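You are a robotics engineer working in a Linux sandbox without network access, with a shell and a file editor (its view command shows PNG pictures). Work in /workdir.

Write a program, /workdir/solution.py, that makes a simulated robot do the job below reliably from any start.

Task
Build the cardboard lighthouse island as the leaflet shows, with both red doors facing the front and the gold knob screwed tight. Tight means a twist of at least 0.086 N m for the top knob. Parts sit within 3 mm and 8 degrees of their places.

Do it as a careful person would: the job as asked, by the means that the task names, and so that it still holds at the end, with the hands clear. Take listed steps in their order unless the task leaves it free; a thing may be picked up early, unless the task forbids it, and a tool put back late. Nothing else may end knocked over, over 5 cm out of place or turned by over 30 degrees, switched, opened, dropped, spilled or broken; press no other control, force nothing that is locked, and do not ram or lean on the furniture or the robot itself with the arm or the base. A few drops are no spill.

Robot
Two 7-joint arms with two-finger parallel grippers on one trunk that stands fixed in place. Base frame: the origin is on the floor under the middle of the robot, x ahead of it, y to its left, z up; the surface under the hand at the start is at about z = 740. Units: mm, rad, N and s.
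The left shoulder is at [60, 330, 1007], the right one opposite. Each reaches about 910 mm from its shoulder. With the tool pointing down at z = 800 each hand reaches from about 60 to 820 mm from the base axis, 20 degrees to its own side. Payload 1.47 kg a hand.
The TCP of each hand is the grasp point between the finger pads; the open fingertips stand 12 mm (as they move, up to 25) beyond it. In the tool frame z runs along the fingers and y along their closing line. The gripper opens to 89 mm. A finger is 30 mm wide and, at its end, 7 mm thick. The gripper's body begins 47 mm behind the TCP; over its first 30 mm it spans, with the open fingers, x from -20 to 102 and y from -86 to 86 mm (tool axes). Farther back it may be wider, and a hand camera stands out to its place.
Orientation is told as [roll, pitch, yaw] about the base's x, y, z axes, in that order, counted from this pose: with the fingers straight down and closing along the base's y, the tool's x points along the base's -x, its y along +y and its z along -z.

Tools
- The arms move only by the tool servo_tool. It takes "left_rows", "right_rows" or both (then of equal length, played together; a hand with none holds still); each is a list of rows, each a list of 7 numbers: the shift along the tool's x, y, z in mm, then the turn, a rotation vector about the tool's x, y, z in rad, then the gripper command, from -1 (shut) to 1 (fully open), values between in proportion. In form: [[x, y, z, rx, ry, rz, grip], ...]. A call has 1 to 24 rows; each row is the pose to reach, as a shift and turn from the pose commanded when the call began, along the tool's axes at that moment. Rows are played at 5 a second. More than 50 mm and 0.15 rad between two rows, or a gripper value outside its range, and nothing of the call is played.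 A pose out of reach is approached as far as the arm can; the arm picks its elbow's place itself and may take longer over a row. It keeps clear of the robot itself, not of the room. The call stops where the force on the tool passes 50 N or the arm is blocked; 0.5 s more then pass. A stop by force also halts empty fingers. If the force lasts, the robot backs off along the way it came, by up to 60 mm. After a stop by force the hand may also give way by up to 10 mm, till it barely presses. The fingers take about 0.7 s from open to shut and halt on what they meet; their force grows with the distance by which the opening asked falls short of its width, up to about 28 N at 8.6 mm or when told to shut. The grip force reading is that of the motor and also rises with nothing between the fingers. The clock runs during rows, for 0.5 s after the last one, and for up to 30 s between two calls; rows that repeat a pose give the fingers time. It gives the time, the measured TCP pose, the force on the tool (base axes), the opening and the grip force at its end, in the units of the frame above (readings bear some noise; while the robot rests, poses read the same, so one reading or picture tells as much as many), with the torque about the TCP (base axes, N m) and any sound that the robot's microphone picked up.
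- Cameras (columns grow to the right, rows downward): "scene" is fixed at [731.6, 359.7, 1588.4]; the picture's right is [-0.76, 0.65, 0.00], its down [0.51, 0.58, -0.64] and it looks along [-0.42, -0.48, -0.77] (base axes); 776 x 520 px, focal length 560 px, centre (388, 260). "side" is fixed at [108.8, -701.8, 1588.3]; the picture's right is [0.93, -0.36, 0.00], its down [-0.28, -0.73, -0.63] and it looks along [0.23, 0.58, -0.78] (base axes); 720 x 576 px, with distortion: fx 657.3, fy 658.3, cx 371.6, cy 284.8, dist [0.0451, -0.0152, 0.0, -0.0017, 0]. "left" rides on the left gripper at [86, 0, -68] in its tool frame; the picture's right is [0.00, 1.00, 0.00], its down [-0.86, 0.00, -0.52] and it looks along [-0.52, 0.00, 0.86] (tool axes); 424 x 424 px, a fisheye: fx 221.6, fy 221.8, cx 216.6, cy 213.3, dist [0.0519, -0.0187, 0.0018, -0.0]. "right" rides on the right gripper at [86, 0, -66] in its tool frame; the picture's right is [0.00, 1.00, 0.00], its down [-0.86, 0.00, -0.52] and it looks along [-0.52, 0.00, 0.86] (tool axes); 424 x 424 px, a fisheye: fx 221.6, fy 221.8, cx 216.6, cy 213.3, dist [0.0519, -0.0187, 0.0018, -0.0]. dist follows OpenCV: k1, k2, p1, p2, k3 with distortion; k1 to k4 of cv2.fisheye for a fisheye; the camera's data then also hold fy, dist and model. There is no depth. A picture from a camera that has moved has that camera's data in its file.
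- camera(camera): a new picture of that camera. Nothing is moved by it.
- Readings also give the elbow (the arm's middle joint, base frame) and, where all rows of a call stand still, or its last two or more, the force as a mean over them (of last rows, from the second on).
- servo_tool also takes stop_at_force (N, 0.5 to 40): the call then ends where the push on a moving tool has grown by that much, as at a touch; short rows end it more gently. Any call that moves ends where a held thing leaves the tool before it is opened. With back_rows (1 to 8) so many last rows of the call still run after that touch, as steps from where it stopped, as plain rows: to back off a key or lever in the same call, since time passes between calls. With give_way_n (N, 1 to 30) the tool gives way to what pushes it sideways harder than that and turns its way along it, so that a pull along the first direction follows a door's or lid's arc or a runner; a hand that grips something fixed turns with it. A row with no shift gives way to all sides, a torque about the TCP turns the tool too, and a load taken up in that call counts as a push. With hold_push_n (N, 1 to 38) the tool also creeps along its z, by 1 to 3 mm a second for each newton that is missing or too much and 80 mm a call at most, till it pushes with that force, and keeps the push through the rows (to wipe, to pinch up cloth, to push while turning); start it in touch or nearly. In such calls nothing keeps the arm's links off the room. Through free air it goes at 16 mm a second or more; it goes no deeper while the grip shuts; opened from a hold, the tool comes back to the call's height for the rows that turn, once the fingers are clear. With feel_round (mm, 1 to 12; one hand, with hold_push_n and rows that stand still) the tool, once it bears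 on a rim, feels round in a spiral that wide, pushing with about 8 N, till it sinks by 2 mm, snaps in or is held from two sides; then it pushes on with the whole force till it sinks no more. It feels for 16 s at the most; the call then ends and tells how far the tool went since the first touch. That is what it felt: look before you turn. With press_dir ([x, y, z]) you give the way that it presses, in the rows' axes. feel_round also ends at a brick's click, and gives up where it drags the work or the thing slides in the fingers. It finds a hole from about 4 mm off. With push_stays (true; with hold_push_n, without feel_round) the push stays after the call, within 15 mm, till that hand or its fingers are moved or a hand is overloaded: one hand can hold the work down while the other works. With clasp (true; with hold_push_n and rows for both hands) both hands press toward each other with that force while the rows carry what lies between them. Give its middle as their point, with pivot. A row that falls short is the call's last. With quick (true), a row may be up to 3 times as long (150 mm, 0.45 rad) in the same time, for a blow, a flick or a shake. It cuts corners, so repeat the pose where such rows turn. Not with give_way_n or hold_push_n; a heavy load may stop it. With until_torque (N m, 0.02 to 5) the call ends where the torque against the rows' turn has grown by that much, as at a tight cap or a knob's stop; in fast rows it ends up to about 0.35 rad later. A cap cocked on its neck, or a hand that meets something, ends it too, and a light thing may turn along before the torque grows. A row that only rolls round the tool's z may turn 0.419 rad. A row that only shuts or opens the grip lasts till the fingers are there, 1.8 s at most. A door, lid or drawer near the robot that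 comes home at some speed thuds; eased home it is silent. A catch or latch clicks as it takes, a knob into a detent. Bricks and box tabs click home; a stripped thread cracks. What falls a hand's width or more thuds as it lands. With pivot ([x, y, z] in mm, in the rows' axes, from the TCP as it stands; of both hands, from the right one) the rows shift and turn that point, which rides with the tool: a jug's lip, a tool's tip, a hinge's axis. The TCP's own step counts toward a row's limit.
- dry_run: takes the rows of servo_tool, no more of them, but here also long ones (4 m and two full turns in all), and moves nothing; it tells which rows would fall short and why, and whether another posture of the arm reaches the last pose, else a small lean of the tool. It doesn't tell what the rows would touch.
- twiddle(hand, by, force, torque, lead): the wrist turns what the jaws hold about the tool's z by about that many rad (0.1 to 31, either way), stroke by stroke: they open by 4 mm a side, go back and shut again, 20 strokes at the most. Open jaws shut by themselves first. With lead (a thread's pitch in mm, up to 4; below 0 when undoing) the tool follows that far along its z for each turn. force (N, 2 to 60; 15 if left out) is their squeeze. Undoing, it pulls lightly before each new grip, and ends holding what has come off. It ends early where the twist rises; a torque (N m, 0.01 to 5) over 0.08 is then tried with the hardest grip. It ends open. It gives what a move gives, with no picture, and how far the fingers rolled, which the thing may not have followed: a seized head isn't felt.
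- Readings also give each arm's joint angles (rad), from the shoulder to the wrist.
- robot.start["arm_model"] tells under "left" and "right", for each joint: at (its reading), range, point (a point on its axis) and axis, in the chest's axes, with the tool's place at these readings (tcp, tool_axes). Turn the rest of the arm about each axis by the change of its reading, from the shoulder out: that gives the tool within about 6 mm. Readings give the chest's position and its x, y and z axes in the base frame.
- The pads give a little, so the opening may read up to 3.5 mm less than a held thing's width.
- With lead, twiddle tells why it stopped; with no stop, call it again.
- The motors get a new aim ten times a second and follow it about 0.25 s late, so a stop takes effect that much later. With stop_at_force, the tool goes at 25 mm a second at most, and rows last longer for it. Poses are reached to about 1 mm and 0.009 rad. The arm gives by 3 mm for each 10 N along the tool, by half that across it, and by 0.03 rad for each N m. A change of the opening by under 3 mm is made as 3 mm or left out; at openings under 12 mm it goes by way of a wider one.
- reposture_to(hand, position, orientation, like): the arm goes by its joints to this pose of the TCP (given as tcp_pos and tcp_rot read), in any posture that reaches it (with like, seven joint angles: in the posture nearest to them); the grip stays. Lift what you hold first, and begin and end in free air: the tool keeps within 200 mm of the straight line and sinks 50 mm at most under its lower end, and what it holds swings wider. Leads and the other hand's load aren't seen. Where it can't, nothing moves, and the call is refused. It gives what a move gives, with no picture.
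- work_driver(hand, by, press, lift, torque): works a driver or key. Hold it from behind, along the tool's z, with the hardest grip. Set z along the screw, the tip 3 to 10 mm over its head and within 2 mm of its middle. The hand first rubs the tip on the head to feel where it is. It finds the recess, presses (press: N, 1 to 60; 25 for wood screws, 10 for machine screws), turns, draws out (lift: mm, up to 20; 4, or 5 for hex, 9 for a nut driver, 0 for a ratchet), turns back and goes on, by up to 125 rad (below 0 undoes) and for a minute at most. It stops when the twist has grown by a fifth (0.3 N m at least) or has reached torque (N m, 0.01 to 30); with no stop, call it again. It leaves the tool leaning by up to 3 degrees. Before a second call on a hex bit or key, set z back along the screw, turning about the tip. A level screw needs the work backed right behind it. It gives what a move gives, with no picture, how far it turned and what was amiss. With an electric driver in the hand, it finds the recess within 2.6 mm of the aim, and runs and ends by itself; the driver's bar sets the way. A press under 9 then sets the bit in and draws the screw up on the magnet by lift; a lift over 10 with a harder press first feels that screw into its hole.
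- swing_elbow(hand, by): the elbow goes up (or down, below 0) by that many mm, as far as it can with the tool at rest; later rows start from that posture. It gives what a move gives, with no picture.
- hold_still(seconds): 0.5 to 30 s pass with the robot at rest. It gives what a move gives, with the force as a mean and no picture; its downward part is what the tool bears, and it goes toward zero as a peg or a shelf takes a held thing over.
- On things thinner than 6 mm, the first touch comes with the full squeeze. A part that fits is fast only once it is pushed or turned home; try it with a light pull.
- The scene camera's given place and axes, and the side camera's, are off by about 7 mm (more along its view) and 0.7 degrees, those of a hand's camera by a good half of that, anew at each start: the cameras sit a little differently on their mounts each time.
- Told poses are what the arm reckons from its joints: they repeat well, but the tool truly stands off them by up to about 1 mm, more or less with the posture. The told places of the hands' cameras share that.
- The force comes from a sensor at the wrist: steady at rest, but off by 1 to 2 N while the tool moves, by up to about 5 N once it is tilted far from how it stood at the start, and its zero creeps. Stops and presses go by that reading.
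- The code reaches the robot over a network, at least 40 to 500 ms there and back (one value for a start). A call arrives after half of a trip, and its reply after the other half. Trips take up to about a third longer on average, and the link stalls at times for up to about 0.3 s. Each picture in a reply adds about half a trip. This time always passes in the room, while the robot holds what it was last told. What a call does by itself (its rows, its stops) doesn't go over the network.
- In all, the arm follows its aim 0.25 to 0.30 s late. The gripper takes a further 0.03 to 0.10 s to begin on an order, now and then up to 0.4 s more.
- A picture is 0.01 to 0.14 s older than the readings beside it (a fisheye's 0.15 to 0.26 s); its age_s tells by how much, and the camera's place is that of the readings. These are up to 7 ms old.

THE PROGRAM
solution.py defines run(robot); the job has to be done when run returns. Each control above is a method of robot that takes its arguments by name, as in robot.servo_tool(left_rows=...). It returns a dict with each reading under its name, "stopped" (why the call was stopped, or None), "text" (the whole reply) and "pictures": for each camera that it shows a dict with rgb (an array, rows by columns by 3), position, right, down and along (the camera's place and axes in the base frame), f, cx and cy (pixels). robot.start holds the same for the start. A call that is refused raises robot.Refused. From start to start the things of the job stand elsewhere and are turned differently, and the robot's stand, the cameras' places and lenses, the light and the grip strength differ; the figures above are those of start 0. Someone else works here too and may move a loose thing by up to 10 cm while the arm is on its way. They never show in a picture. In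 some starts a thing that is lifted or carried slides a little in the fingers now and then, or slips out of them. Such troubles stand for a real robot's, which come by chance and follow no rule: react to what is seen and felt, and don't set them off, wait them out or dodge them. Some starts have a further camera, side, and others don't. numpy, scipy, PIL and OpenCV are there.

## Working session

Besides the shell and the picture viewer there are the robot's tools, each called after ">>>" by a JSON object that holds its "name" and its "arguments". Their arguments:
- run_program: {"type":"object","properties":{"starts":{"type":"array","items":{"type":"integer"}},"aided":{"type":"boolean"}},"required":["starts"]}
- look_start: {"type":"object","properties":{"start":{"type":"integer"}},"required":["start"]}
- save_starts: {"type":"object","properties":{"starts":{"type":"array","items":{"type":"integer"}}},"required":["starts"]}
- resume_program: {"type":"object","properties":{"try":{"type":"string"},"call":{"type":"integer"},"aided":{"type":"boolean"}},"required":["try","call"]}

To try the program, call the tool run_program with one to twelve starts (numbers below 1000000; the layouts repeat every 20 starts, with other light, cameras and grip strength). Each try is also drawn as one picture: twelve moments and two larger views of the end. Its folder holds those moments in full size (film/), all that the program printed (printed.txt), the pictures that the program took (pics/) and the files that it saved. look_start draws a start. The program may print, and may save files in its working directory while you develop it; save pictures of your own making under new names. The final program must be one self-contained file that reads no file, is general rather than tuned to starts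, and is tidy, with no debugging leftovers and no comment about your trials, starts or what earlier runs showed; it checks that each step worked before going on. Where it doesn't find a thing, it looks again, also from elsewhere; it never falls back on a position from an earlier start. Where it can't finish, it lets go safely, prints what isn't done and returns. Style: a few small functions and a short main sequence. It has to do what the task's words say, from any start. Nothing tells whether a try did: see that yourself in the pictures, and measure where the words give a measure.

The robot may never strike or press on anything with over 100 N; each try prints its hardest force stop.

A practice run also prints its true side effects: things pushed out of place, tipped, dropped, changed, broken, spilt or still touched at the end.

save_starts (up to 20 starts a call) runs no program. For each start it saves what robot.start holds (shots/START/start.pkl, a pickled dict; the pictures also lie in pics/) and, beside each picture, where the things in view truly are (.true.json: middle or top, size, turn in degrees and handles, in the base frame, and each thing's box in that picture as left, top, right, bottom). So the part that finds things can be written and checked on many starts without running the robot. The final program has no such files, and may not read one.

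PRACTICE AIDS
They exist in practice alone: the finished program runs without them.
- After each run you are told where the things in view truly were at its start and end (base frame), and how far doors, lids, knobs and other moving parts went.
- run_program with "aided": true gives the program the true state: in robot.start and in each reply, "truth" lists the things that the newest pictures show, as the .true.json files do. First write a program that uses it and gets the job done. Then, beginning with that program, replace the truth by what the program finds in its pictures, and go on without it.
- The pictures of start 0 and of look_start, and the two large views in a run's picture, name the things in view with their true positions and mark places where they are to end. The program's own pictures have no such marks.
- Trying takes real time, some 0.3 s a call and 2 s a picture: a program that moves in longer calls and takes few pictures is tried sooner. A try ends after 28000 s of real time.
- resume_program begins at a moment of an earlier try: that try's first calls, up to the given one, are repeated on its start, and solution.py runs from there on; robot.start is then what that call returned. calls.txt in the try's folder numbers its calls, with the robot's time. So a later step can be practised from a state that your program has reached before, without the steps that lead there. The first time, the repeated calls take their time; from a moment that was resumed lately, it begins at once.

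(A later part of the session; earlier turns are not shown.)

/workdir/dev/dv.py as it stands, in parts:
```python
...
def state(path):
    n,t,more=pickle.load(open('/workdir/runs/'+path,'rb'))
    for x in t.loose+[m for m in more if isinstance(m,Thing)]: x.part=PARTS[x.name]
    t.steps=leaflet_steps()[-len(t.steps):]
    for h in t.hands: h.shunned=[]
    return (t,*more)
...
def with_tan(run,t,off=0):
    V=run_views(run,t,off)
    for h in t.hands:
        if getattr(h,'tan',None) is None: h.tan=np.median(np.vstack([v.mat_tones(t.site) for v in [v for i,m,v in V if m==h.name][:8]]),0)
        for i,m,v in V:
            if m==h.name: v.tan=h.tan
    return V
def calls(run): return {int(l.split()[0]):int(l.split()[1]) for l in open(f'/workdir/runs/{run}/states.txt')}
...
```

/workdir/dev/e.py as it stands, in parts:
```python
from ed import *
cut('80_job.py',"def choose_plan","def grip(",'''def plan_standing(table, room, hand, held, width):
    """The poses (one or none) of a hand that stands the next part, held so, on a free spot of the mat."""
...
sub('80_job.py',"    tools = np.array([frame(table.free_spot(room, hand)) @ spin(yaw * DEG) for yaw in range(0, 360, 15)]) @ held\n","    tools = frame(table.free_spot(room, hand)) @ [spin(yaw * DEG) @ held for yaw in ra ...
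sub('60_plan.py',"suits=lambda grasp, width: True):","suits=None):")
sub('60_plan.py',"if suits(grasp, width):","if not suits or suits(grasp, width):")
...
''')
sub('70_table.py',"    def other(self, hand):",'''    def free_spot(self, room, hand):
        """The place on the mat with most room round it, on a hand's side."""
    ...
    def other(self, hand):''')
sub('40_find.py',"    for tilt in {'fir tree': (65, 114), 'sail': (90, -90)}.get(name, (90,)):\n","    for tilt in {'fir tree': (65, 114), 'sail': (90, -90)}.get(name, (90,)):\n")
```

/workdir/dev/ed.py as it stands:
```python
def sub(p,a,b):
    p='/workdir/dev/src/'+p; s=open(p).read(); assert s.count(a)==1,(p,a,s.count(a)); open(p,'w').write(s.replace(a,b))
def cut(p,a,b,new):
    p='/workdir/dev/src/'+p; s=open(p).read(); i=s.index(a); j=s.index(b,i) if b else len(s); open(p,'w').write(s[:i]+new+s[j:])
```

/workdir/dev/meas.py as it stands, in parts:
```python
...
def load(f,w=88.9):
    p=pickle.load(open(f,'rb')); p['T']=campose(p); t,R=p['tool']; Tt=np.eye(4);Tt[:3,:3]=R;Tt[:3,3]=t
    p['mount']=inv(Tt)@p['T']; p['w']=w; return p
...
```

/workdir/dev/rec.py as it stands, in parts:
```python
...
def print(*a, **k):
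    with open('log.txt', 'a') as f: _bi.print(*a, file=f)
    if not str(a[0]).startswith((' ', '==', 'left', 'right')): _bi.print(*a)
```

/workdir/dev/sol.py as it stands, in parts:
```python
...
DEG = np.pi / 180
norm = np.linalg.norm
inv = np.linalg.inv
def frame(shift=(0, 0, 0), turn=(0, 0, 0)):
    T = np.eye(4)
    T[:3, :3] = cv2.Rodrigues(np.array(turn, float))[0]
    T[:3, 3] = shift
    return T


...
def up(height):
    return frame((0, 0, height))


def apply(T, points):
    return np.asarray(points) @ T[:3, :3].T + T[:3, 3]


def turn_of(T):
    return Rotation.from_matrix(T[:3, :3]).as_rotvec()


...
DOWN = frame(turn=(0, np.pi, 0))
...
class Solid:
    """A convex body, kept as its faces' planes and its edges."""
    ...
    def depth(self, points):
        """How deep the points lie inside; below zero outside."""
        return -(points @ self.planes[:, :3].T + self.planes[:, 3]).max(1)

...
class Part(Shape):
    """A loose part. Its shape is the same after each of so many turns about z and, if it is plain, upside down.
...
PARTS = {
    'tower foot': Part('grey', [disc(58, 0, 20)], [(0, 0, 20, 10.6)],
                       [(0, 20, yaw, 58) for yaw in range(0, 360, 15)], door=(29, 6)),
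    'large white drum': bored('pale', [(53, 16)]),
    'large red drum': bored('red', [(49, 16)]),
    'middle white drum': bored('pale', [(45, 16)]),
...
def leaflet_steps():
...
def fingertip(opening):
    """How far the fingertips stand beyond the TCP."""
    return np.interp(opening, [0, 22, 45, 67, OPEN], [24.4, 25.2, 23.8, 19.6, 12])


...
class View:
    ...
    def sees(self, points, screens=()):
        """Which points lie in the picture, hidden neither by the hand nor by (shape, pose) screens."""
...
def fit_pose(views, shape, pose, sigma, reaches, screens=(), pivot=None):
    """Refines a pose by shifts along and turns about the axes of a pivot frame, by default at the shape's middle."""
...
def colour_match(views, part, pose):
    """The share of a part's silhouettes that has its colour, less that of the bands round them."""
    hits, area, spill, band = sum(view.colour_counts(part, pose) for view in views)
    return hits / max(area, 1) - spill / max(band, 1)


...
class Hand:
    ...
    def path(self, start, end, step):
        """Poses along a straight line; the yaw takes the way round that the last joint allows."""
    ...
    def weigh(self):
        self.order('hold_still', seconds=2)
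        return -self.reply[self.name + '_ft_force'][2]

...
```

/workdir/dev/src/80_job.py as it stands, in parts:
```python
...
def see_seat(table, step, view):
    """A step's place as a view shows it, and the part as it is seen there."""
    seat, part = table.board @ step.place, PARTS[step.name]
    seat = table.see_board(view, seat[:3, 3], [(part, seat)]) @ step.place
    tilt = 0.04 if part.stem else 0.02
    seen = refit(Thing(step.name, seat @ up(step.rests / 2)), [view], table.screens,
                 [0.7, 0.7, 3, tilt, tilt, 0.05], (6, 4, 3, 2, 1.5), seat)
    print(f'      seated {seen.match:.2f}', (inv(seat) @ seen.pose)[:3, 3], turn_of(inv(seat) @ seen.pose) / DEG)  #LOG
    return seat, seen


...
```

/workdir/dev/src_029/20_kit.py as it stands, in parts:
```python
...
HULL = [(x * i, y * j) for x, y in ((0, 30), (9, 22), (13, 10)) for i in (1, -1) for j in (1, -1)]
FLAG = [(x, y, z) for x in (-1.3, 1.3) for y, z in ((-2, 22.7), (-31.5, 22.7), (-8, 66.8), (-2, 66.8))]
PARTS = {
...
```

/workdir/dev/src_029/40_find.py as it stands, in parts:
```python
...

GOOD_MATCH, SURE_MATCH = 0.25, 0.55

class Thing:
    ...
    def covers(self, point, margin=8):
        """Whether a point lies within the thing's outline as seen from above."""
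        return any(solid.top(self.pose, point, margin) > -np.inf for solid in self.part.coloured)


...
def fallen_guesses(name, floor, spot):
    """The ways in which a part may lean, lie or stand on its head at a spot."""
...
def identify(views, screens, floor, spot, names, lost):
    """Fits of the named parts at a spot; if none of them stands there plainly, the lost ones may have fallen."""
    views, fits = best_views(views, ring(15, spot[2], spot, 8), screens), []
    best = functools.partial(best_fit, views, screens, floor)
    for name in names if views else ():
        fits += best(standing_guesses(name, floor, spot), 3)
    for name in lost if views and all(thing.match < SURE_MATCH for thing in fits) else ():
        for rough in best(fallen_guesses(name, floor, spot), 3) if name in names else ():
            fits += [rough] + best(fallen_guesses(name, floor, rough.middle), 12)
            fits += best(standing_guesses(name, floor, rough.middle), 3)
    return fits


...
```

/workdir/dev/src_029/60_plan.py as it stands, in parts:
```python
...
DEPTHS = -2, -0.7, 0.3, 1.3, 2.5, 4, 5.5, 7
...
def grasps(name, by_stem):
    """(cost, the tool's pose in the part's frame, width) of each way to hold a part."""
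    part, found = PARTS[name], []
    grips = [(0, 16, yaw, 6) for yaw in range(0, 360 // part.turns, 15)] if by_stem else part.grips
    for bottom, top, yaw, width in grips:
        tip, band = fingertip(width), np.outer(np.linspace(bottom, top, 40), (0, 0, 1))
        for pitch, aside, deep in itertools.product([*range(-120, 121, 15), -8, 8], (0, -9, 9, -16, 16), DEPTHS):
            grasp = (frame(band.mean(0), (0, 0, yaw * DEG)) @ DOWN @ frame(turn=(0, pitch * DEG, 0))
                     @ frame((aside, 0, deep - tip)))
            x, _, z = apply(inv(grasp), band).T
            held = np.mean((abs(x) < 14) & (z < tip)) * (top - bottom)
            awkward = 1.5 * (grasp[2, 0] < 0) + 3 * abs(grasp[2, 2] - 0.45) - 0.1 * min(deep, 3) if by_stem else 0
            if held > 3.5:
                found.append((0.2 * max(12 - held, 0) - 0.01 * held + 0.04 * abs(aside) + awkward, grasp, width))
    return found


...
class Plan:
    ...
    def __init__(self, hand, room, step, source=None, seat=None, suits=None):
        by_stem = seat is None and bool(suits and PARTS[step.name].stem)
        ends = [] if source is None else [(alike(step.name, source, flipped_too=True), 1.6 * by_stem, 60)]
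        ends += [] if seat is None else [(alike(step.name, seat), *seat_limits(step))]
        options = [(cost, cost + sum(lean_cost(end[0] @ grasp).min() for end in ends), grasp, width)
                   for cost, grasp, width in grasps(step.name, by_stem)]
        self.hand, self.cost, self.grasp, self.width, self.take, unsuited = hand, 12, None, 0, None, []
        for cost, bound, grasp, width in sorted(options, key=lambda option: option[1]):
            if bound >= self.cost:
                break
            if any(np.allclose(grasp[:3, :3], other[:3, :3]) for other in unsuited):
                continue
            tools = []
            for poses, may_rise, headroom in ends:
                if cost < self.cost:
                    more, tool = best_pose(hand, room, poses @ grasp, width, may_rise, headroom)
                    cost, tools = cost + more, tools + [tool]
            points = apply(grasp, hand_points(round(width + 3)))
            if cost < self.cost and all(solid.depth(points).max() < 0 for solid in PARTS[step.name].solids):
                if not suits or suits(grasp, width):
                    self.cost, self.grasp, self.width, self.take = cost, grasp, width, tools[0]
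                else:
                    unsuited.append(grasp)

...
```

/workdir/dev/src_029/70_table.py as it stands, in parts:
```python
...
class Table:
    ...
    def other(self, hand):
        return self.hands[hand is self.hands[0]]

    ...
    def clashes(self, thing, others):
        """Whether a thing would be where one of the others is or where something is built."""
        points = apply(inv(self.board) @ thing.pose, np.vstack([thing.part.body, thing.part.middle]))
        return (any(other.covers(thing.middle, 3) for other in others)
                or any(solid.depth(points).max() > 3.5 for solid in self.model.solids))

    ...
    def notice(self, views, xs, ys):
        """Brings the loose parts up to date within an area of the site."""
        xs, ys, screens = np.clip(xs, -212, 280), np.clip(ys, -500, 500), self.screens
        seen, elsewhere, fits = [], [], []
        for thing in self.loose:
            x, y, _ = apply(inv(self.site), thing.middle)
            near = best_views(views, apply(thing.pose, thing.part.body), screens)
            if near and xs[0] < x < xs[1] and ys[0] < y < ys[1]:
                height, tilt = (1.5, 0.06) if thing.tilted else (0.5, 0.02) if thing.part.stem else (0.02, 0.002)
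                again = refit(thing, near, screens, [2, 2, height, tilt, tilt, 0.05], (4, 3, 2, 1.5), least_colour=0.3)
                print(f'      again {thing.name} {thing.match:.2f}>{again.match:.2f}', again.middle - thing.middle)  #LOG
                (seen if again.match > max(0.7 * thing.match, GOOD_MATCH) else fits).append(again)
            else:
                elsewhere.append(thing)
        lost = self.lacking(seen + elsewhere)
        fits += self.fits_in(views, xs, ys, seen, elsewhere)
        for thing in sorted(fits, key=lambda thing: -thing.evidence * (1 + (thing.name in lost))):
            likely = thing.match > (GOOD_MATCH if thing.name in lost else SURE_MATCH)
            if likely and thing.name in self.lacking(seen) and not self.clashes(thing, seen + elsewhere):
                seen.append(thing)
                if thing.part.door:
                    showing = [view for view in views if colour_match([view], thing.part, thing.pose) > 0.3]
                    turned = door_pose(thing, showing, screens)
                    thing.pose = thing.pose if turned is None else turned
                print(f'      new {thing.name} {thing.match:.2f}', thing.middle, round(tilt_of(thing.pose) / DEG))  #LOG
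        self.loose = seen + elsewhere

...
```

View /workdir/v/a.png

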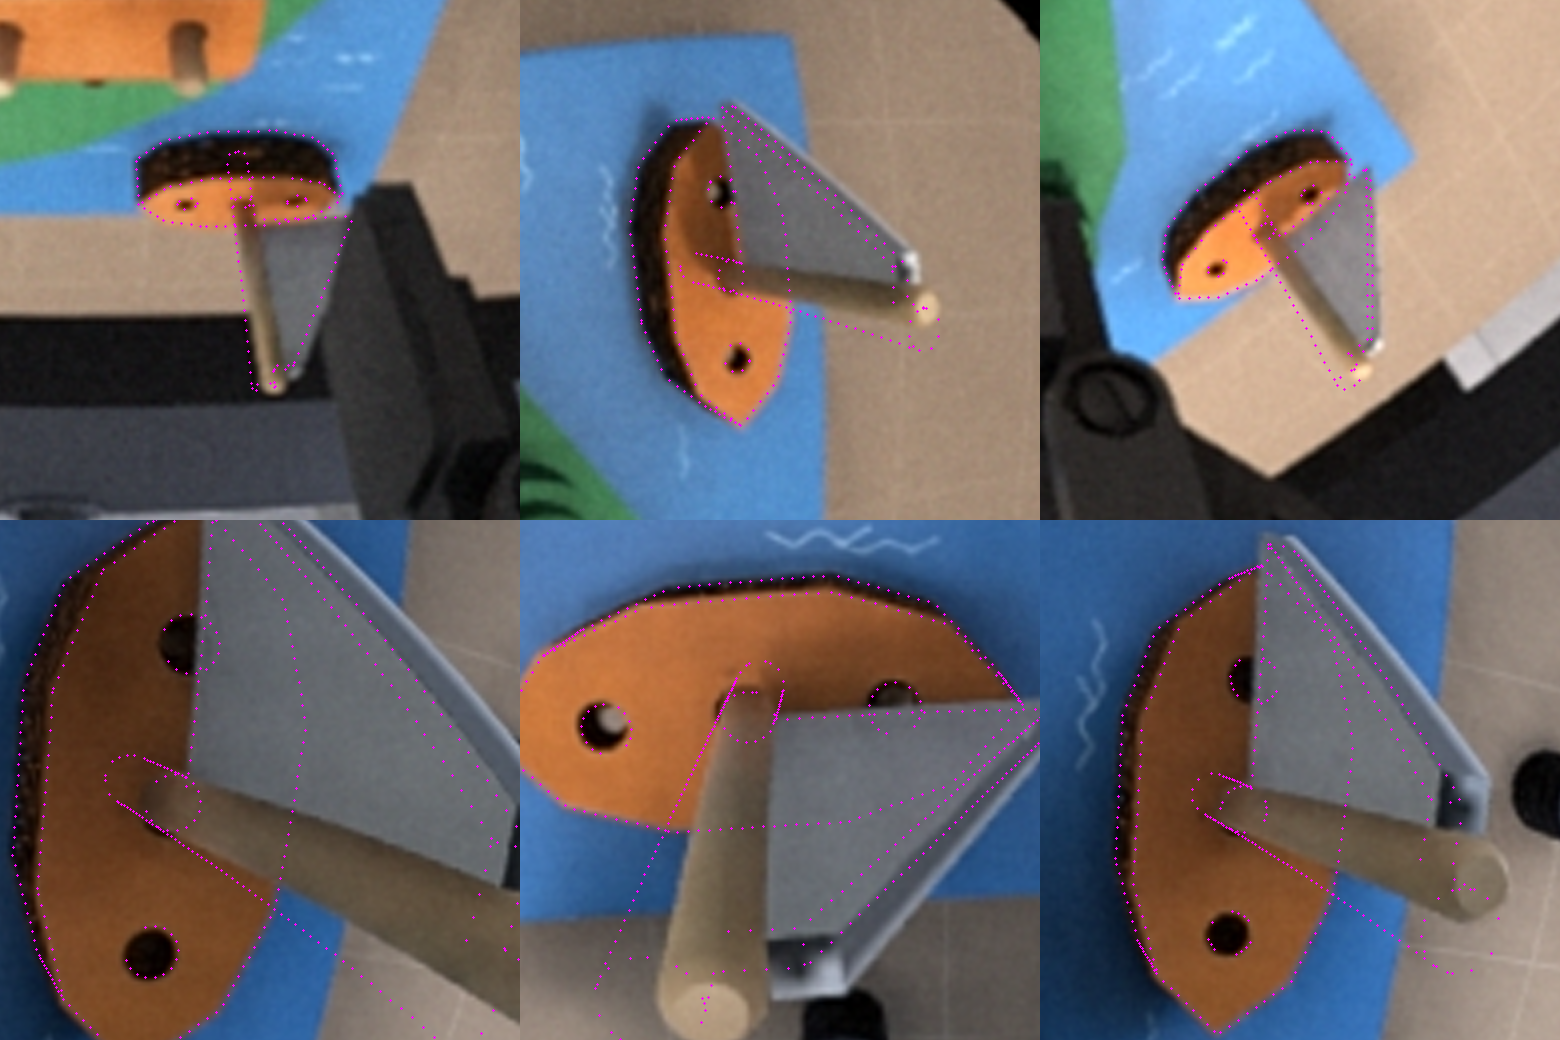

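```bash
cd /workdir/dev; cat > t28.py <<'E'
from dv import *
import sys
sets=[]
S=[s for s in leaflet_steps() if s.name=='sail'][0]
import glob,os
runs=['031_start97','030_start98']+[os.path.basename(r) for r in sorted(glob.glob('/workdir/runs/028_*')) if '98' not in r]
for run in runs:
    t,=state(f'{run}/state_5.pkl'); off=0 if run[:3]=='028' else calls(run)[6]
    V=with_tan(run,t,off); n=calls(run)[5]
    good=[]
    for i,h,v in V:
        if i<n-1: continue
        seat=t.board@S.place
        pts=apply(seat,PARTS['sail'].corners)
        d=norm(v.camera[:3,3]-apply(seat,(0,0,45)))
        if v.sees(pts).mean()>0.9 and d<230:
            b,sup=fit_pose([v],t.model,t.board,[2,2,1,.003,.003,.006],(4,3,2,1.5),(),frame(apply(seat,(0,0,16))))
            if sup.mean()>0.5:
                v.camera=inv(b@S.place)@v.camera; v.screens=[(s,inv(b@S.place)@p) for s,p in v.screens]; good.append(v)
    print(run,len(good)); sets.append(good)
pickle.dump(sets,open('/tmp/sailviews.pkl','wb'))
E
OMP_NUM_THREADS=1 python3 t28.py
cat > t29.py <<'E'
from dv import *
sets=pickle.load(open('/tmp/sailviews.pkl','rb'))
boat=[(PARTS['boat'],np.eye(4))]
def mk(p):
    th,y1,z0,y2,z1,H,D=p
    return Part('cream',[Solid([(x,y,z) for x in (-th,th) for y,z in ((-2,z0),(-y1,z0),(-y2,z1),(-2,z1))])],[],[],1,stem=H)
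def score(p,show=False):
    part=mk(p); tot=[]
    for k,vs in enumerate(sets):
        pose,sup=fit_pose(vs,part,poses[k],[.3,.3,.1,.03,.03,.05],(3,2,1.5,1.5),boat,up(8))
        tot.append(sup.mean())
        if show: print(k,len(vs),round(sup.mean(),2),pose[:3,3],turn_of(pose)/DEG); poses[k]=pose
    return np.mean(tot)
poses=[fit_pose(vs,PARTS['sail'],np.eye(4),[.3,.3,.1,.06,.06,.05],(8,6,4,3,2,1.5),boat,up(8))[0] for vs in sets]
p=np.array([1.3,31.5,22.7,8,66.8,72,5.9]); best=score(p,True); print(best)
for rnd,st in enumerate((1,.5,.25)):
    for j in range(6):
        for sg in (1,-1):
            while True:
                q=p.copy(); q[j]+=sg*st*(0.5 if j==0 else 1); s=score(q)
                if s>best: p,best=q,s
                else: break
    print(p,best)
score(p,True)
E
OMP_NUM_THREADS=1 timeout 550 python3 t29.py
```

```text
031_start97 7
030_start98 11
028_start80 8
028_start81 8
028_start86 10
028_start93 9
028_start95 4
028_start97 10
028_start99 11
0 7 0.59 [ 0.81 -0.1   0.3 ] [ 1.99 -0.72 -1.13]
1 11 0.51 [1.64 0.44 0.46] [ 3.14 -1.47 -7.59]
2 8 0.52 [0.74 0.28 0.32] [ 2.9   0.25 -1.95]
3 8 0.61 [0.72 0.2  0.36] [ 2.84 -0.89  1.65]
4 10 0.64 [0.02 0.6  0.14] [ 3.2  -0.54  0.95]
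5 9 0.57 [-0.08 -0.31  0.5 ] [3.04 1.23 2.56]
6 4 0.67 [ 0.74 -0.45  0.39] [ 2.43 -0.37 -0.04]
7 10 0.57 [0.88 0.14 0.05] [ 2.55 -0.17  0.6 ]
8 11 0.53 [0.54 0.56 0.48] [2.86 0.06 2.25]
0.5801825175224669
[-0.2 32.5 21.7  8.  67.8 71.   5.9] 0.6367090898319685
[-0.2 33.  21.7  8.  67.8 71.   5.9] 0.6409779974872257
[-0.07 33.25 21.7   8.   67.8  71.    5.9 ] 0.6467852007657924
0 7 0.65 [0.83 0.48 0.24] [ 2.72 -0.71 -2.16]
1 11 0.58 [2.45 0.32 0.43] [ 2.93 -2.94 -5.88]
2 8 0.58 [0.31 0.68 0.13] [ 3.08  0.6  -1.6 ]
3 8 0.63 [ 0.71  0.6  -0.03] [ 3.2  -1.03 -0.91]
4 10 0.71 [0.17 0.72 0.11] [ 3.34 -0.73 -0.01]
5 9 0.68 [ 0.1  -0.21  0.51] [3.04 0.79 2.56]
6 4 0.65 [ 0.69 -0.05  0.27] [ 2.53 -0.65 -1.44]
7 10 0.68 [ 0.79  0.44 -0.  ] [ 2.91 -0.08 -0.31]
8 11 0.66 [0.39 0.76 0.31] [2.97 0.26 0.84]
```

```bash
cd /workdir/dev; cat > t29b.py <<'E'
from dv import *
sets=pickle.load(open('/tmp/sailviews.pkl','rb'))
boat=[(PARTS['boat'],np.eye(4))]
def mk(p):
    th,y1,z0,y2,z1,H=p
    return Part('cream',[Solid([(x,y,z) for x in (-th,th) for y,z in ((-2,z0),(-y1,z0),(-y2,z1),(-2,z1))])],[],[],1,stem=H)
for p in [(1.3,31.5,22.7,8,66.8,72),(1.3,33,21.7,8,67.8,72),(2,33,21.7,8,67.8,72),(0.7,33,21.7,8,67.8,72),(0.7,33,22,8,68,71.3),(0.2,33,22,8,68,71.3)]:
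    part=mk(p); multi=[]; single=[]
    for vs in sets:
        pose,sup=fit_pose(vs,part,frame(turn=(.05,0,0)),[.3,.3,.1,.06,.06,.05],(6,4,3,2,1.5),boat,up(8)); multi.append([sup.mean(),*pose[:3,3]])
        for v in vs:
            pose,sup=fit_pose([v],part,np.eye(4),[.7,.7,3,.05,.05,.05],(6,4,3,2,1.5),boat,up(8))
            m=np.sqrt(max(colour_match([v],part,pose),0))*sup.mean()
            if m>.45: single.append([m,*pose[:3,3],norm(pose[:3,3])])
    single=np.array(single)
    print(p,np.mean(multi,0),len(single),single.mean(0),single.std(0),single[:,4].max().round(1))
E
OMP_NUM_THREADS=1 timeout 550 python3 t29b.py
```

```text
(1.3, 31.5, 22.7, 8, 66.8, 72) [0.57 0.56 0.17 0.2 ] 66 [0.55 0.3  0.43 0.57 1.5 ] [0.06 0.59 0.31 1.35 0.8 ] 3.8
(1.3, 33, 21.7, 8, 67.8, 72) [0.56 0.5  0.34 0.04] 69 [ 0.57  0.23  0.39 -0.21  1.29] [0.06 0.56 0.36 1.2  0.69] 3.7
(2, 33, 21.7, 8, 67.8, 72) [ 0.53  0.2   0.49 -0.  ] 71 [ 0.53  0.24  0.4  -0.8   1.87] [0.05 0.69 0.43 1.81 1.14] 5.2
(0.7, 33, 21.7, 8, 67.8, 72) [0.6  0.76 0.31 0.07] 71 [0.57 0.24 0.41 0.26 1.46] [0.05 0.77 0.34 1.55 1.12] 8.1
(0.7, 33, 22, 8, 68, 71.3) [0.61 0.74 0.35 0.01] 72 [0.58 0.22 0.46 0.14 1.41] [0.05 0.74 0.33 1.48 1.06] 7.4
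(0.2, 33, 22, 8, 68, 71.3) [ 0.63  0.51  0.37 -0.02] 70 [0.63 0.28 0.28 0.09 1.37] [0.06 0.74 0.34 1.38 0.93] 5.1
```

```bash
cd /workdir/dev; python3 - <<'E'
from ed import *
sub('20_kit.py','((-2, 22.7), (-31.5, 22.7), (-8, 66.8), (-2, 66.8))','((-2, 21.7), (-33, 21.7), (-8, 67.8), (-2, 67.8))')
sub('80_job.py','tilt = 0.04 if part.stem else 0.02','tilt = 0.05 if part.stem else 0.02')
sub('70_table.py','''        """Whether a thing would be where one of the others is or where something is built."""
        points = apply(inv(self.board) @ thing.pose, np.vstack([thing.part.body, thing.part.middle]))
        return (any(other.covers(thing.middle, 3) for other in others)
                or any(solid.depth(points).max() > 3.5 for solid in self.model.solids))''','''        """Whether a thing would be where one of the others is, or within the model, the holder or the leaflet."""
        points = apply(thing.pose, np.vstack([thing.part.body, thing.part.middle]))
        depths = [solid.depth(apply(inv(pose), points)).max() for shape, pose in self.screens for solid in shape.solids]
        return max(depths) > 3.5 or any(other.covers(thing.middle, 3) for other in others)''')
sub('70_table.py','max(0.7 * thing.match, GOOD_MATCH)','max(0.7 * thing.match, FAIR_MATCH)')
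sub('40_find.py','GOOD_MATCH, SURE_MATCH = 0.25, 0.55','LEAST_MATCH, FAIR_MATCH, SURE_MATCH = 0.25, 0.4, 0.55')
sub('70_table.py','(GOOD_MATCH if','(LEAST_MATCH if')
E
grep -n GOOD_MATCH src/*.py; python3 build.py; cat t26.py; cat t14.py; ls /tmp/drops | wc -l; nproc
```

```text
1819 lines
from dv import *
import sol
sol.print=lambda *a,**k:None
ims=[]
for run,ids,p in (('029_start98',(551,553),(429,-373,752)),('029_start98',(551,),(429,-373,752)),('029_start71',(563,566),(411,-99,770)),('029_start71',(1034,),(430,-50,775))):
    t,=state(f'{run}/state_6.pkl'); V=with_tan(run,t); p=np.array(p,float)
    vs=[v for i,m,v in V if ids[0]<=i<=ids[-1]]; t.loose=[x for x in t.loose if x.name!='sail']
    print('##',run,len(vs))
    bf=sol.best_fit
    def spy(views,screens,floor,guesses,count):
        g=list(guesses); r=bf(views,screens,floor,g,count)
        for x in r:
            if x.name=='sail' and len(sys.argv)>1: print('  ',len(views),len(g),g[0][0].middle,'->',f'{x.match:.2f} {x.evidence:.1f}',x.middle,round(tilt_of(x.pose)/DEG),x.pose[:3,0],is_steady(x,floor))
        return r
    t0=time.time(); sol.best_fit=spy; t.notice(vs,*np.add.outer(apply(inv(t.site),p)[:2],(-90,90))); sol.best_fit=bf
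    for x in [x for x in t.loose if x.name=='sail']:
        print(x.match,x.middle,time.time()-t0); ims+=[overlay(v,[(x.part,x.pose)],3,x.middle,130) for v in vs[:2]]
sheet('/workdir/v/a.png',ims,3)
from dv import *
import sol,os
sol.print=lambda *a,**k:None
ims=[]
files=sorted(glob.glob('/tmp/drops/*.pkl')); sel=sys.argv[2:]
for f in files:
    if sel and not any(s in f for s in sel): continue
    t,name,p,pics=pickle.load(open(f,'rb'))
    for x in t.loose: x.part=PARTS[x.name]
    old=list(t.loose); V=[View(*a) for i,a in pics]; t0=time.time()
    t.notice(V[:3],*np.add.outer(apply(inv(t.site),p)[:2],(-170,170)))
    new=[x for x in t.loose if all(norm(x.middle-o.middle)>5 or x.name!=o.name for o in old)]
    print(f[11:-4],name,'|',[(x.name,float(round(x.match,2)),x.middle.round().tolist(),round(tilt_of(x.pose)/DEG)) for x in new],round(time.time()-t0),flush=True)
    x=[x for x in new if x.name==name]
    if x:
        x=max(x,key=lambda x:x.match); v=min([v for v in V[:6] if v.sees(x.middle[None],t.screens)[0]] or V,key=lambda v:norm(v.camera[:3,3]-x.middle))
        im=overlay(v,[(x.part,x.pose)],z=2,centre=x.middle,size=110); cv2.putText(im,f'{f[20:-4]} {x.match:.2f} {tilt_of(x.pose)/DEG:.0f}',(3,15),0,.5,(0,255,255),1); ims.append(im)
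sheet(f'/workdir/v/{sys.argv[1]}.png',ims,8)
47
2
```

```bash
cd /workdir/dev; python3 - <<'E'
from ed import *
sub('40_find.py','best(fallen_guesses(name, floor, rough.middle), 12)','best(fallen_guesses(name, floor, rough.middle), 12 + 36 // PARTS[name].turns ** 2)')
E
python3 build.py; OMP_NUM_THREADS=1 python3 t26.py v
```

```text
1819 lines
## 029_start98 2
   2 288 [ 417.03 -374.93  787.64] -> 0.23 -9.7 [ 421.83 -370.44  752.25] 88 [ 0.06  0.01 -1.  ] False
   2 288 [ 421.83 -370.44  787.64] -> 0.47 61.8 [ 410.42 -365.91  752.64] 88 [-0.07 -0.04  1.  ] True
   2 24 [ 403.65 -425.71  794.02] -> 0.08 -40.5 [ 398.19 -428.39  799.27] 2 [ 0.05 -1.   -0.04] False
   2 288 [ 403.65 -425.71  787.64] -> 0.08 -18.4 [ 401.37 -428.2   797.18] 34 [ 0.16 -0.99 -0.02] False
   2 288 [ 401.37 -428.2   787.64] -> 0.06 -15.7 [ 399.99 -429.15  778.99] 179 [-0.08  1.   -0.  ] False
   2 24 [ 401.37 -428.2   794.02] -> 0.07 -37.0 [ 401.84 -426.33  800.37] 2 [-0.04 -1.   -0.01] False
   2 24 [ 428.1  -352.22  794.02] -> 0.05 -69.0 [ 424.25 -341.69  793.85] 2 [-0.65 -0.76 -0.04] False
   2 288 [ 428.1  -352.22  787.64] -> 0.25 -10.7 [ 422.54 -369.37  754.98] 97 [-0.23 -0.02 -0.97] True
   2 288 [ 422.54 -369.37  787.64] -> 0.28 -1.0 [ 421.76 -370.47  752.55] 93 [-0.04 -0.03 -1.  ] False
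   2 24 [ 439.76 -385.59  794.02] -> 0.05 -55.1 [ 438.78 -390.36  793.75] 0 [ 0.97 -0.25 -0.01] False
   2 288 [ 439.76 -385.59  787.64] -> 0.15 -14.5 [ 438.9  -384.21  790.52] 33 [-0.96  0.11  0.24] False
   2 288 [ 438.9  -384.21  787.64] -> 0.22 -0.7 [ 432.54 -391.11  778.55] 41 [ 0.95 -0.08 -0.32] False
   2 24 [ 438.9  -384.21  794.02] -> 0.05 -55.9 [ 438.83 -389.31  793.99] 2 [ 0.97 -0.22 -0.04] False
0.4655153668999072 [ 410.42 -365.91  752.64] 12.494196653366089
## 029_start98 1
   1 288 [ 419.4  -377.9   787.64] -> 0.29 0.0 [ 420.06 -369.25  749.71] 89 [ 0.02  0.02 -1.  ] False
   1 288 [ 420.06 -369.25  787.64] -> 0.35 14.5 [ 411.99 -366.44  753.26] 92 [-0.12  0.04  0.99] True
   1 24 [ 439.76 -385.59  794.02] -> 0.07 -39.7 [ 437.12 -391.2   794.14] 3 [ 0.07 -1.   -0.02] False
   1 288 [ 439.76 -385.59  787.64] -> 0.29 3.1 [ 434.77 -381.95  774.06] 160 [ 0.84 -0.43 -0.33] False
   1 288 [ 434.77 -381.95  787.64] -> 0.31 4.7 [ 434.57 -381.56  773.65] 159 [ 0.86 -0.39 -0.33] False
   1 24 [ 434.77 -381.95  794.02] -> 0.11 -17.0 [ 435.33 -380.57  793.96] 3 [-1.    0.    0.05] False
0.34884524897065194 [ 411.99 -366.44  753.26] 4.137653112411499
## 029_start71 2
   2 48 [409.5  -98.33 793.88] -> 0.10 -7.4 [404.95 -92.53 791.25] 16 [-0.1   0.96  0.28] False
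   2 288 [409.5  -98.33 805.79] -> 0.50 26.9 [410.39 -97.42 762.95] 146 [ 1.   -0.01  0.  ] False
   2 288 [410.39 -97.42 806.99] -> 0.50 27.1 [410.37 -97.35 763.04] 146 [ 1.   -0.01 -0.  ] False
   2 48 [410.39 -97.42 793.88] -> 0.10 -7.2 [409.18 -96.53 789.63] 16 [ 0.47 -0.84 -0.27] False
   2 48 [408.36 -89.64 793.88] -> 0.12 -19.9 [405.7  -90.85 793.8 ] 1 [-0.9   0.44  0.  ] False
   2 288 [408.36 -89.64 807.5 ] -> 0.36 10.1 [410.29 -95.83 762.49] 148 [ 1.    0.01 -0.01] False
   2 288 [410.29 -95.83 807.37] -> 0.49 25.2 [410.47 -97.29 763.  ] 146 [ 1. -0. -0.] False
   2 48 [410.29 -95.83 793.88] -> 0.09 -8.7 [404.69 -92.15 792.28] 15 [-0.12  0.96  0.26] False
0.5035609305987352 [410.37 -97.35 763.04] 8.722873449325562
## 029_start71 1
   1 288 [435.   -52.81 807.5 ] -> 0.37 15.2 [438.87 -51.54 774.54] 115 [-0.05  0.97 -0.22] True
   1 288 [438.87 -51.54 807.5 ] -> 0.54 24.8 [443.05 -50.64 787.78] 91 [-0.03 -0.96  0.27] True
   1 24 [429.27 -34.25 813.88] -> 0.15 -6.2 [428.35 -33.55 813.87] 3 [0.64 0.77 0.01] False
   1 288 [429.27 -34.25 807.5 ] -> 0.16 -4.0 [431.2  -36.75 798.2 ] 174 [ 0.74 -0.67  0.06] False
   1 288 [431.2  -36.75 807.5 ] -> 0.50 14.4 [436.24 -36.39 807.53] 25 [ 0.19  0.91 -0.38] False
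   1 24 [431.2  -36.75 813.88] -> 0.15 -3.7 [429.16 -39.72 813.9 ] 1 [-0.01  1.    0.01] False
0.5437059466153624 [443.05 -50.64 787.78] 4.032588720321655
```

View /workdir/v/a.png

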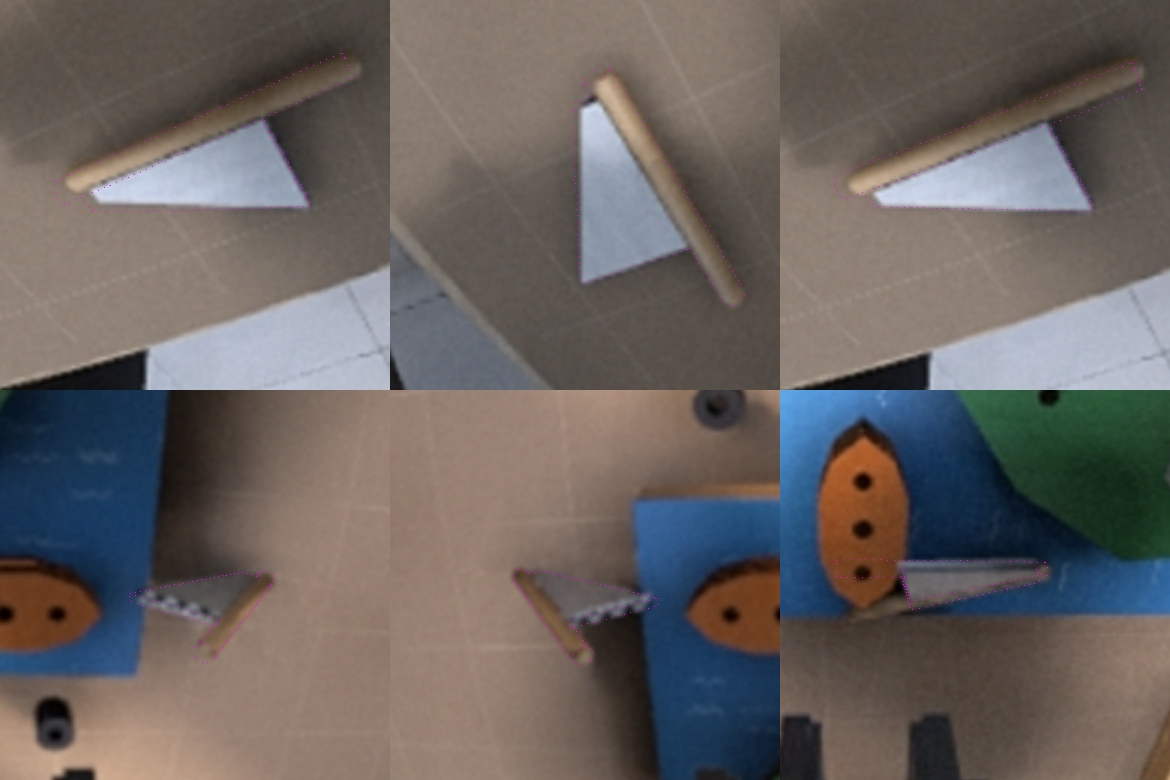

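```bash
cd /workdir/dev; cat t19.py; OMP_NUM_THREADS=1 python3 t19.py 028_start81 028_start86 028_start97 > /tmp/plans_before.txt 2>&1; python3 - <<'E'
from ed import *
sub('40_find.py','12 + 36 // PARTS[name].turns ** 2)','max(48 // PARTS[name].turns, 12))')
cut('60_plan.py',"        tip, band = fingertip(width)","    return found",'''        tip, facing = fingertip(width), frame((0, 0, (bottom + top) / 2), (0, 0, yaw * DEG))
        lines = apply(facing, [[(x, 0, z * (top - bottom)) for z in np.linspace(-0.5, 0.5, 40)] for x in (0, -3, 3)])
        for pitch, aside, deep in itertools.product([*range(-120, 121, 15), -8, 8], (0, -9, 9, -16, 16), DEPTHS):
            grasp = facing @ DOWN @ frame(turn=(0, pitch * DEG, 0)) @ frame((aside, 0, deep - tip))
            x, _, z = apply(inv(grasp), lines).T
            held = np.mean((abs(x) < 14) & (z < tip), 0) * (top - bottom)
            cost = 0.2 * max(12 - held[0], 0) - 0.01 * held[0] + 0.08 * (held[0] - held.min()) + 0.04 * abs(aside)
            awkward = 1.5 * (grasp[2, 0] < 0) + 3 * abs(grasp[2, 2] - 0.45) - 0.1 * min(deep, 3) if by_stem else 0
            if held[0] > 3.5:
                found.append((cost + awkward, grasp, width))
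''')
sub('60_plan.py','if any(np.allclose(grasp[:3, :3], other[:3, :3]) for other in unsuited):','if any(np.allclose(inv(grasp)[:2], inv(other)[:2]) for other in unsuited):')
E
python3 build.py;  OMP_NUM_THREADS=1 python3 t19.py 028_start81 028_start86 028_start97 > /tmp/plans_after.txt 2>&1; diff -y -W 200 /tmp/plans_before.txt /tmp/plans_after.txt | cut -c1-200
```

```text
from dv import *
import sol
sol.print=lambda *a,**k:None
for run in sys.argv[1:]:
    t,=state(f'{run}/state_20.pkl'); out=[]; t0=time.time()
    for h in t.hands: h.goal=None
    while t.steps:
        s=t.steps[0]; c=[x for x in t.loose if x.name==s.name]
        if not c: out.append(f'{s.name}:MISSING')
        else:
            th=max(c,key=lambda x:(x.tilted,x.match)); p,seq=choose_plan(t,s,th)
            out.append(f'{s.name}:NONE' if not p else f'{p.cost:.1f}'+(f'({s.name[:9]} {seq.__name__})' if seq else '')+(f'<{norm(split_lean(p.take)[1])/DEG:.0f}' if norm(split_lean(p.take)[1])>.6 else ''))
            t.loose.remove(th)
        t.model=t.model.joined(PARTS[s.name],s.place); t.steps.pop(0)
    print(run[4:],t.site[:2,3].round(),' '.join(out),f'[{time.time()-t0:.0f}s]',flush=True)
1820 lines
start81 [ 615. -104.] 2.7 2.6 1.8 1.5 1.6 1.2 1.0 1.0 0.1 tower roof:NONE 0.4 0.7 0.7 0.2 -0.1 1   |	start81 [ 615. -104.] 2.8 2.6 1.8 1.5 1.6 1.2 1.0 1.0 0.1 tower roof:NONE 0.4 0.7 0.7 0.2 -0.1 1
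start86 [615. -54.] 2.7 2.6 2.2 1.8 1.5 1.2 0.8 1.0 0.2 2.0 0.4 0.7 0.2 0.2 -0.1 1.4 0.7 0.9 1.1   |	start86 [615. -54.] 2.8 2.6 2.2 1.9 1.6 1.2 0.9 1.0 0.3 2.0 0.4 0.7 0.2 0.2 -0.1 1.4 0.7 0.9 1.1
start97 [515.  -5.] 2.7 2.2 1.8 1.5 1.2 0.8 0.5 0.4 0.1 1.7 0.3 0.6 0.5 0.2 -0.1 0.9 0.6 1.0 6.4   |	start97 [515.  -5.] 2.7 2.2 1.8 1.5 1.2 0.8 0.5 0.4 0.1 1.7 0.3 0.6 0.5 0.2 -0.1 1.0 0.6 1.0 6.4
```

```bash
cd /workdir/dev; cat /tmp/plans_before.txt; echo; cat /tmp/plans_after.txt; diff -r src_029 src | head -120; grep -A12 '== tower roof' ../runs/028_start81/log.txt | cut -c1-170
```

```text
start81 [ 615. -104.] 2.7 2.6 1.8 1.5 1.6 1.2 1.0 1.0 0.1 tower roof:NONE 0.4 0.7 0.7 0.2 -0.1 1.4 0.7 2.7 1.5 6.6 [45s]
start86 [615. -54.] 2.7 2.6 2.2 1.8 1.5 1.2 0.8 1.0 0.2 2.0 0.4 0.7 0.2 0.2 -0.1 1.4 0.7 0.9 1.1 2.4 [43s]
start97 [515.  -5.] 2.7 2.2 1.8 1.5 1.2 0.8 0.5 0.4 0.1 1.7 0.3 0.6 0.5 0.2 -0.1 0.9 0.6 1.0 6.4 1.4 [49s]

start81 [ 615. -104.] 2.8 2.6 1.8 1.5 1.6 1.2 1.0 1.0 0.1 tower roof:NONE 0.4 0.7 0.7 0.2 -0.1 1.4 0.7 2.7 1.5 6.9 [44s]
start86 [615. -54.] 2.8 2.6 2.2 1.9 1.6 1.2 0.9 1.0 0.3 2.0 0.4 0.7 0.2 0.2 -0.1 1.4 0.7 0.9 1.1 2.5 [42s]
start97 [515.  -5.] 2.7 2.2 1.8 1.5 1.2 0.8 0.5 0.4 0.1 1.7 0.3 0.6 0.5 0.2 -0.1 1.0 0.6 1.0 6.4 1.4 [48s]
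diff -r src_029/20_kit.py src/20_kit.py
57c57
< FLAG = [(x, y, z) for x in (-1.3, 1.3) for y, z in ((-2, 22.7), (-31.5, 22.7), (-8, 66.8), (-2, 66.8))]
---
> FLAG = [(x, y, z) for x in (-1.3, 1.3) for y, z in ((-2, 21.7), (-33, 21.7), (-8, 67.8), (-2, 67.8))]
diff -r src_029/40_find.py src/40_find.py
5c5
< GOOD_MATCH, SURE_MATCH = 0.25, 0.55
---
> LEAST_MATCH, FAIR_MATCH, SURE_MATCH = 0.25, 0.4, 0.55
144c144
<             fits += [rough] + best(fallen_guesses(name, floor, rough.middle), 12)
---
>             fits += [rough] + best(fallen_guesses(name, floor, rough.middle), max(48 // PARTS[name].turns, 12))
diff -r src_029/50_hand.py src/50_hand.py
158a159,162
>     def weigh(self):
>         self.order('hold_still', seconds=2)
>         return -self.reply[self.name + '_ft_force'][2]
> 
diff -r src_029/60_plan.py src/60_plan.py
50c50,51
<         tip, band = fingertip(width), np.outer(np.linspace(bottom, top, 40), (0, 0, 1))
---
>         tip, facing = fingertip(width), frame((0, 0, (bottom + top) / 2), (0, 0, yaw * DEG))
>         lines = apply(facing, [[(x, 0, z * (top - bottom)) for z in np.linspace(-0.5, 0.5, 40)] for x in (0, -3, 3)])
52,55c53,56
<             grasp = (frame(band.mean(0), (0, 0, yaw * DEG)) @ DOWN @ frame(turn=(0, pitch * DEG, 0))
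<                      @ frame((aside, 0, deep - tip)))
<             x, _, z = apply(inv(grasp), band).T
<             held = np.mean((abs(x) < 14) & (z < tip)) * (top - bottom)
---
>             grasp = facing @ DOWN @ frame(turn=(0, pitch * DEG, 0)) @ frame((aside, 0, deep - tip))
>             x, _, z = apply(inv(grasp), lines).T
>             held = np.mean((abs(x) < 14) & (z < tip), 0) * (top - bottom)
>             cost = 0.2 * max(12 - held[0], 0) - 0.01 * held[0] + 0.08 * (held[0] - held.min()) + 0.04 * abs(aside)
57,58c58,59
<             if held > 3.5:
<                 found.append((0.2 * max(12 - held, 0) - 0.01 * held + 0.04 * abs(aside) + awkward, grasp, width))
---
>             if held[0] > 3.5:
>                 found.append((cost + awkward, grasp, width))
109c110
<             if any(np.allclose(grasp[:3, :3], other[:3, :3]) for other in unsuited):
---
>             if any(np.allclose(inv(grasp)[:2], inv(other)[:2]) for other in unsuited):
diff -r src_029/70_table.py src/70_table.py
127,130c127,130
<         """Whether a thing would be where one of the others is or where something is built."""
<         points = apply(inv(self.board) @ thing.pose, np.vstack([thing.part.body, thing.part.middle]))
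<         return (any(other.covers(thing.middle, 3) for other in others)
<                 or any(solid.depth(points).max() > 3.5 for solid in self.model.solids))
---
>         """Whether a thing would be where one of the others is, or within the model, the holder or the leaflet."""
>         points = apply(thing.pose, np.vstack([thing.part.body, thing.part.middle]))
>         depths = [solid.depth(apply(inv(pose), points)).max() for shape, pose in self.screens for solid in shape.solids]
>         return max(depths) > 3.5 or any(other.covers(thing.middle, 3) for other in others)
162c162
<                 (seen if again.match > max(0.7 * thing.match, GOOD_MATCH) else fits).append(again)
---
>                 (seen if again.match > max(0.7 * thing.match, FAIR_MATCH) else fits).append(again)
168c168
<             likely = thing.match > (GOOD_MATCH if thing.name in lost else SURE_MATCH)
---
>             likely = thing.match > (LEAST_MATCH if thing.name in lost else SURE_MATCH)
diff -r src_029/80_job.py src/80_job.py
84a85,100
> def loosen(hand, bare_weight):
>     """Stands the load upright in its hole and draws it halfway out, making sure that the holder doesn't come along."""
>     pose = hand.pose @ hand.load.pose
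>     hole, from_hole = apply(pose, (0, 0, 8)), spin(yaw_of(pose)) @ up(-8) @ inv(hand.load.pose)
>     for lean in np.vstack([np.zeros(3), ring(2 * DEG, 0, count=4)]):
>         tool = frame(hole, lean) @ from_hole
>         hand.move(tool, up(9) @ tool, step=2)
>         weight = hand.weigh()  #LOG
>         print('      weight', round(weight - bare_weight, 2), hand.reply[hand.name + '_ft_force'], hand.reply[hand.name + '_torque'])  #LOG
>         if hand.weigh() < bare_weight + 0.4:
>             return
>         hand.go(tool, step=2, stop_at_force=3)
>     hand.let_go()
>     raise Moved('the holder comes along', hole)
> 
> 
93a110,111
>     in_hole = thing.part.stem and tilt_of(thing.pose) < 10 * DEG
>     bare_weight = hand.weigh() if in_hole else 0
98a117,118
>     if in_hole:
>         loosen(hand, bare_weight)
260c280
<     tilt = 0.04 if part.stem else 0.02
---
>     tilt = 0.05 if part.stem else 0.02
== tower roof 325 832
      again tower roof 0.59>0.71 [-1.14 -1.11 -0.  ]
      again boat 0.76>0.74 [ 0.07  0.09 -0.  ]
   drag left [639.53  86.07 781.72] [-24.99  24.99   0.  ] [0. 0. 0.]
Trouble with the tower roof: the tower roof had to be drawn into the open.
      again boat 0.74>0.71 [0.76 0.06 0.01]
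      again chimney pot 0.42>0.49 [0.91 0.43 0.  ]
      new tower roof 0.76 [616.97 109.9  750.14] 175
      board 0.79 n 1026 [ 0.14  0.42 -0.24] [-1.11  1.6  -1.42]
      seated 0.00 [-1.28  0.75  0.55] [ 0.44 -2.09 -0.26]
      again boat 0.71>0.77 [ 0.7   0.67 -0.  ]
      again tower roof 0.76>0.60 [0.05 0.65 0.  ]
   drag left [617.02 110.54 781.74] [ 0.   35.34  0.  ] [0. 0. 0.]
```

```bash
cd /workdir/dev; python3 - <<'E'
from ed import *
sub('80_job.py','''        weight = hand.weigh()  #LOG
        print('      weight', round(weight - bare_weight, 2), hand.reply[hand.name + '_ft_force'], hand.reply[hand.name + '_torque'])  #LOG
        if hand.weigh() < bare_weight + 0.4:
            return
''','''        if hand.weigh() < bare_weight + 0.4:
            print('      weight', round(-hand.reply[hand.name + '_ft_force'][2] - bare_weight, 2))  #LOG
            return
        print('      HEAVY', round(-hand.reply[hand.name + '_ft_force'][2] - bare_weight, 2))  #LOG
''')
E
python3 build.py; cp -r src src_032
```

```text
1820 lines
```

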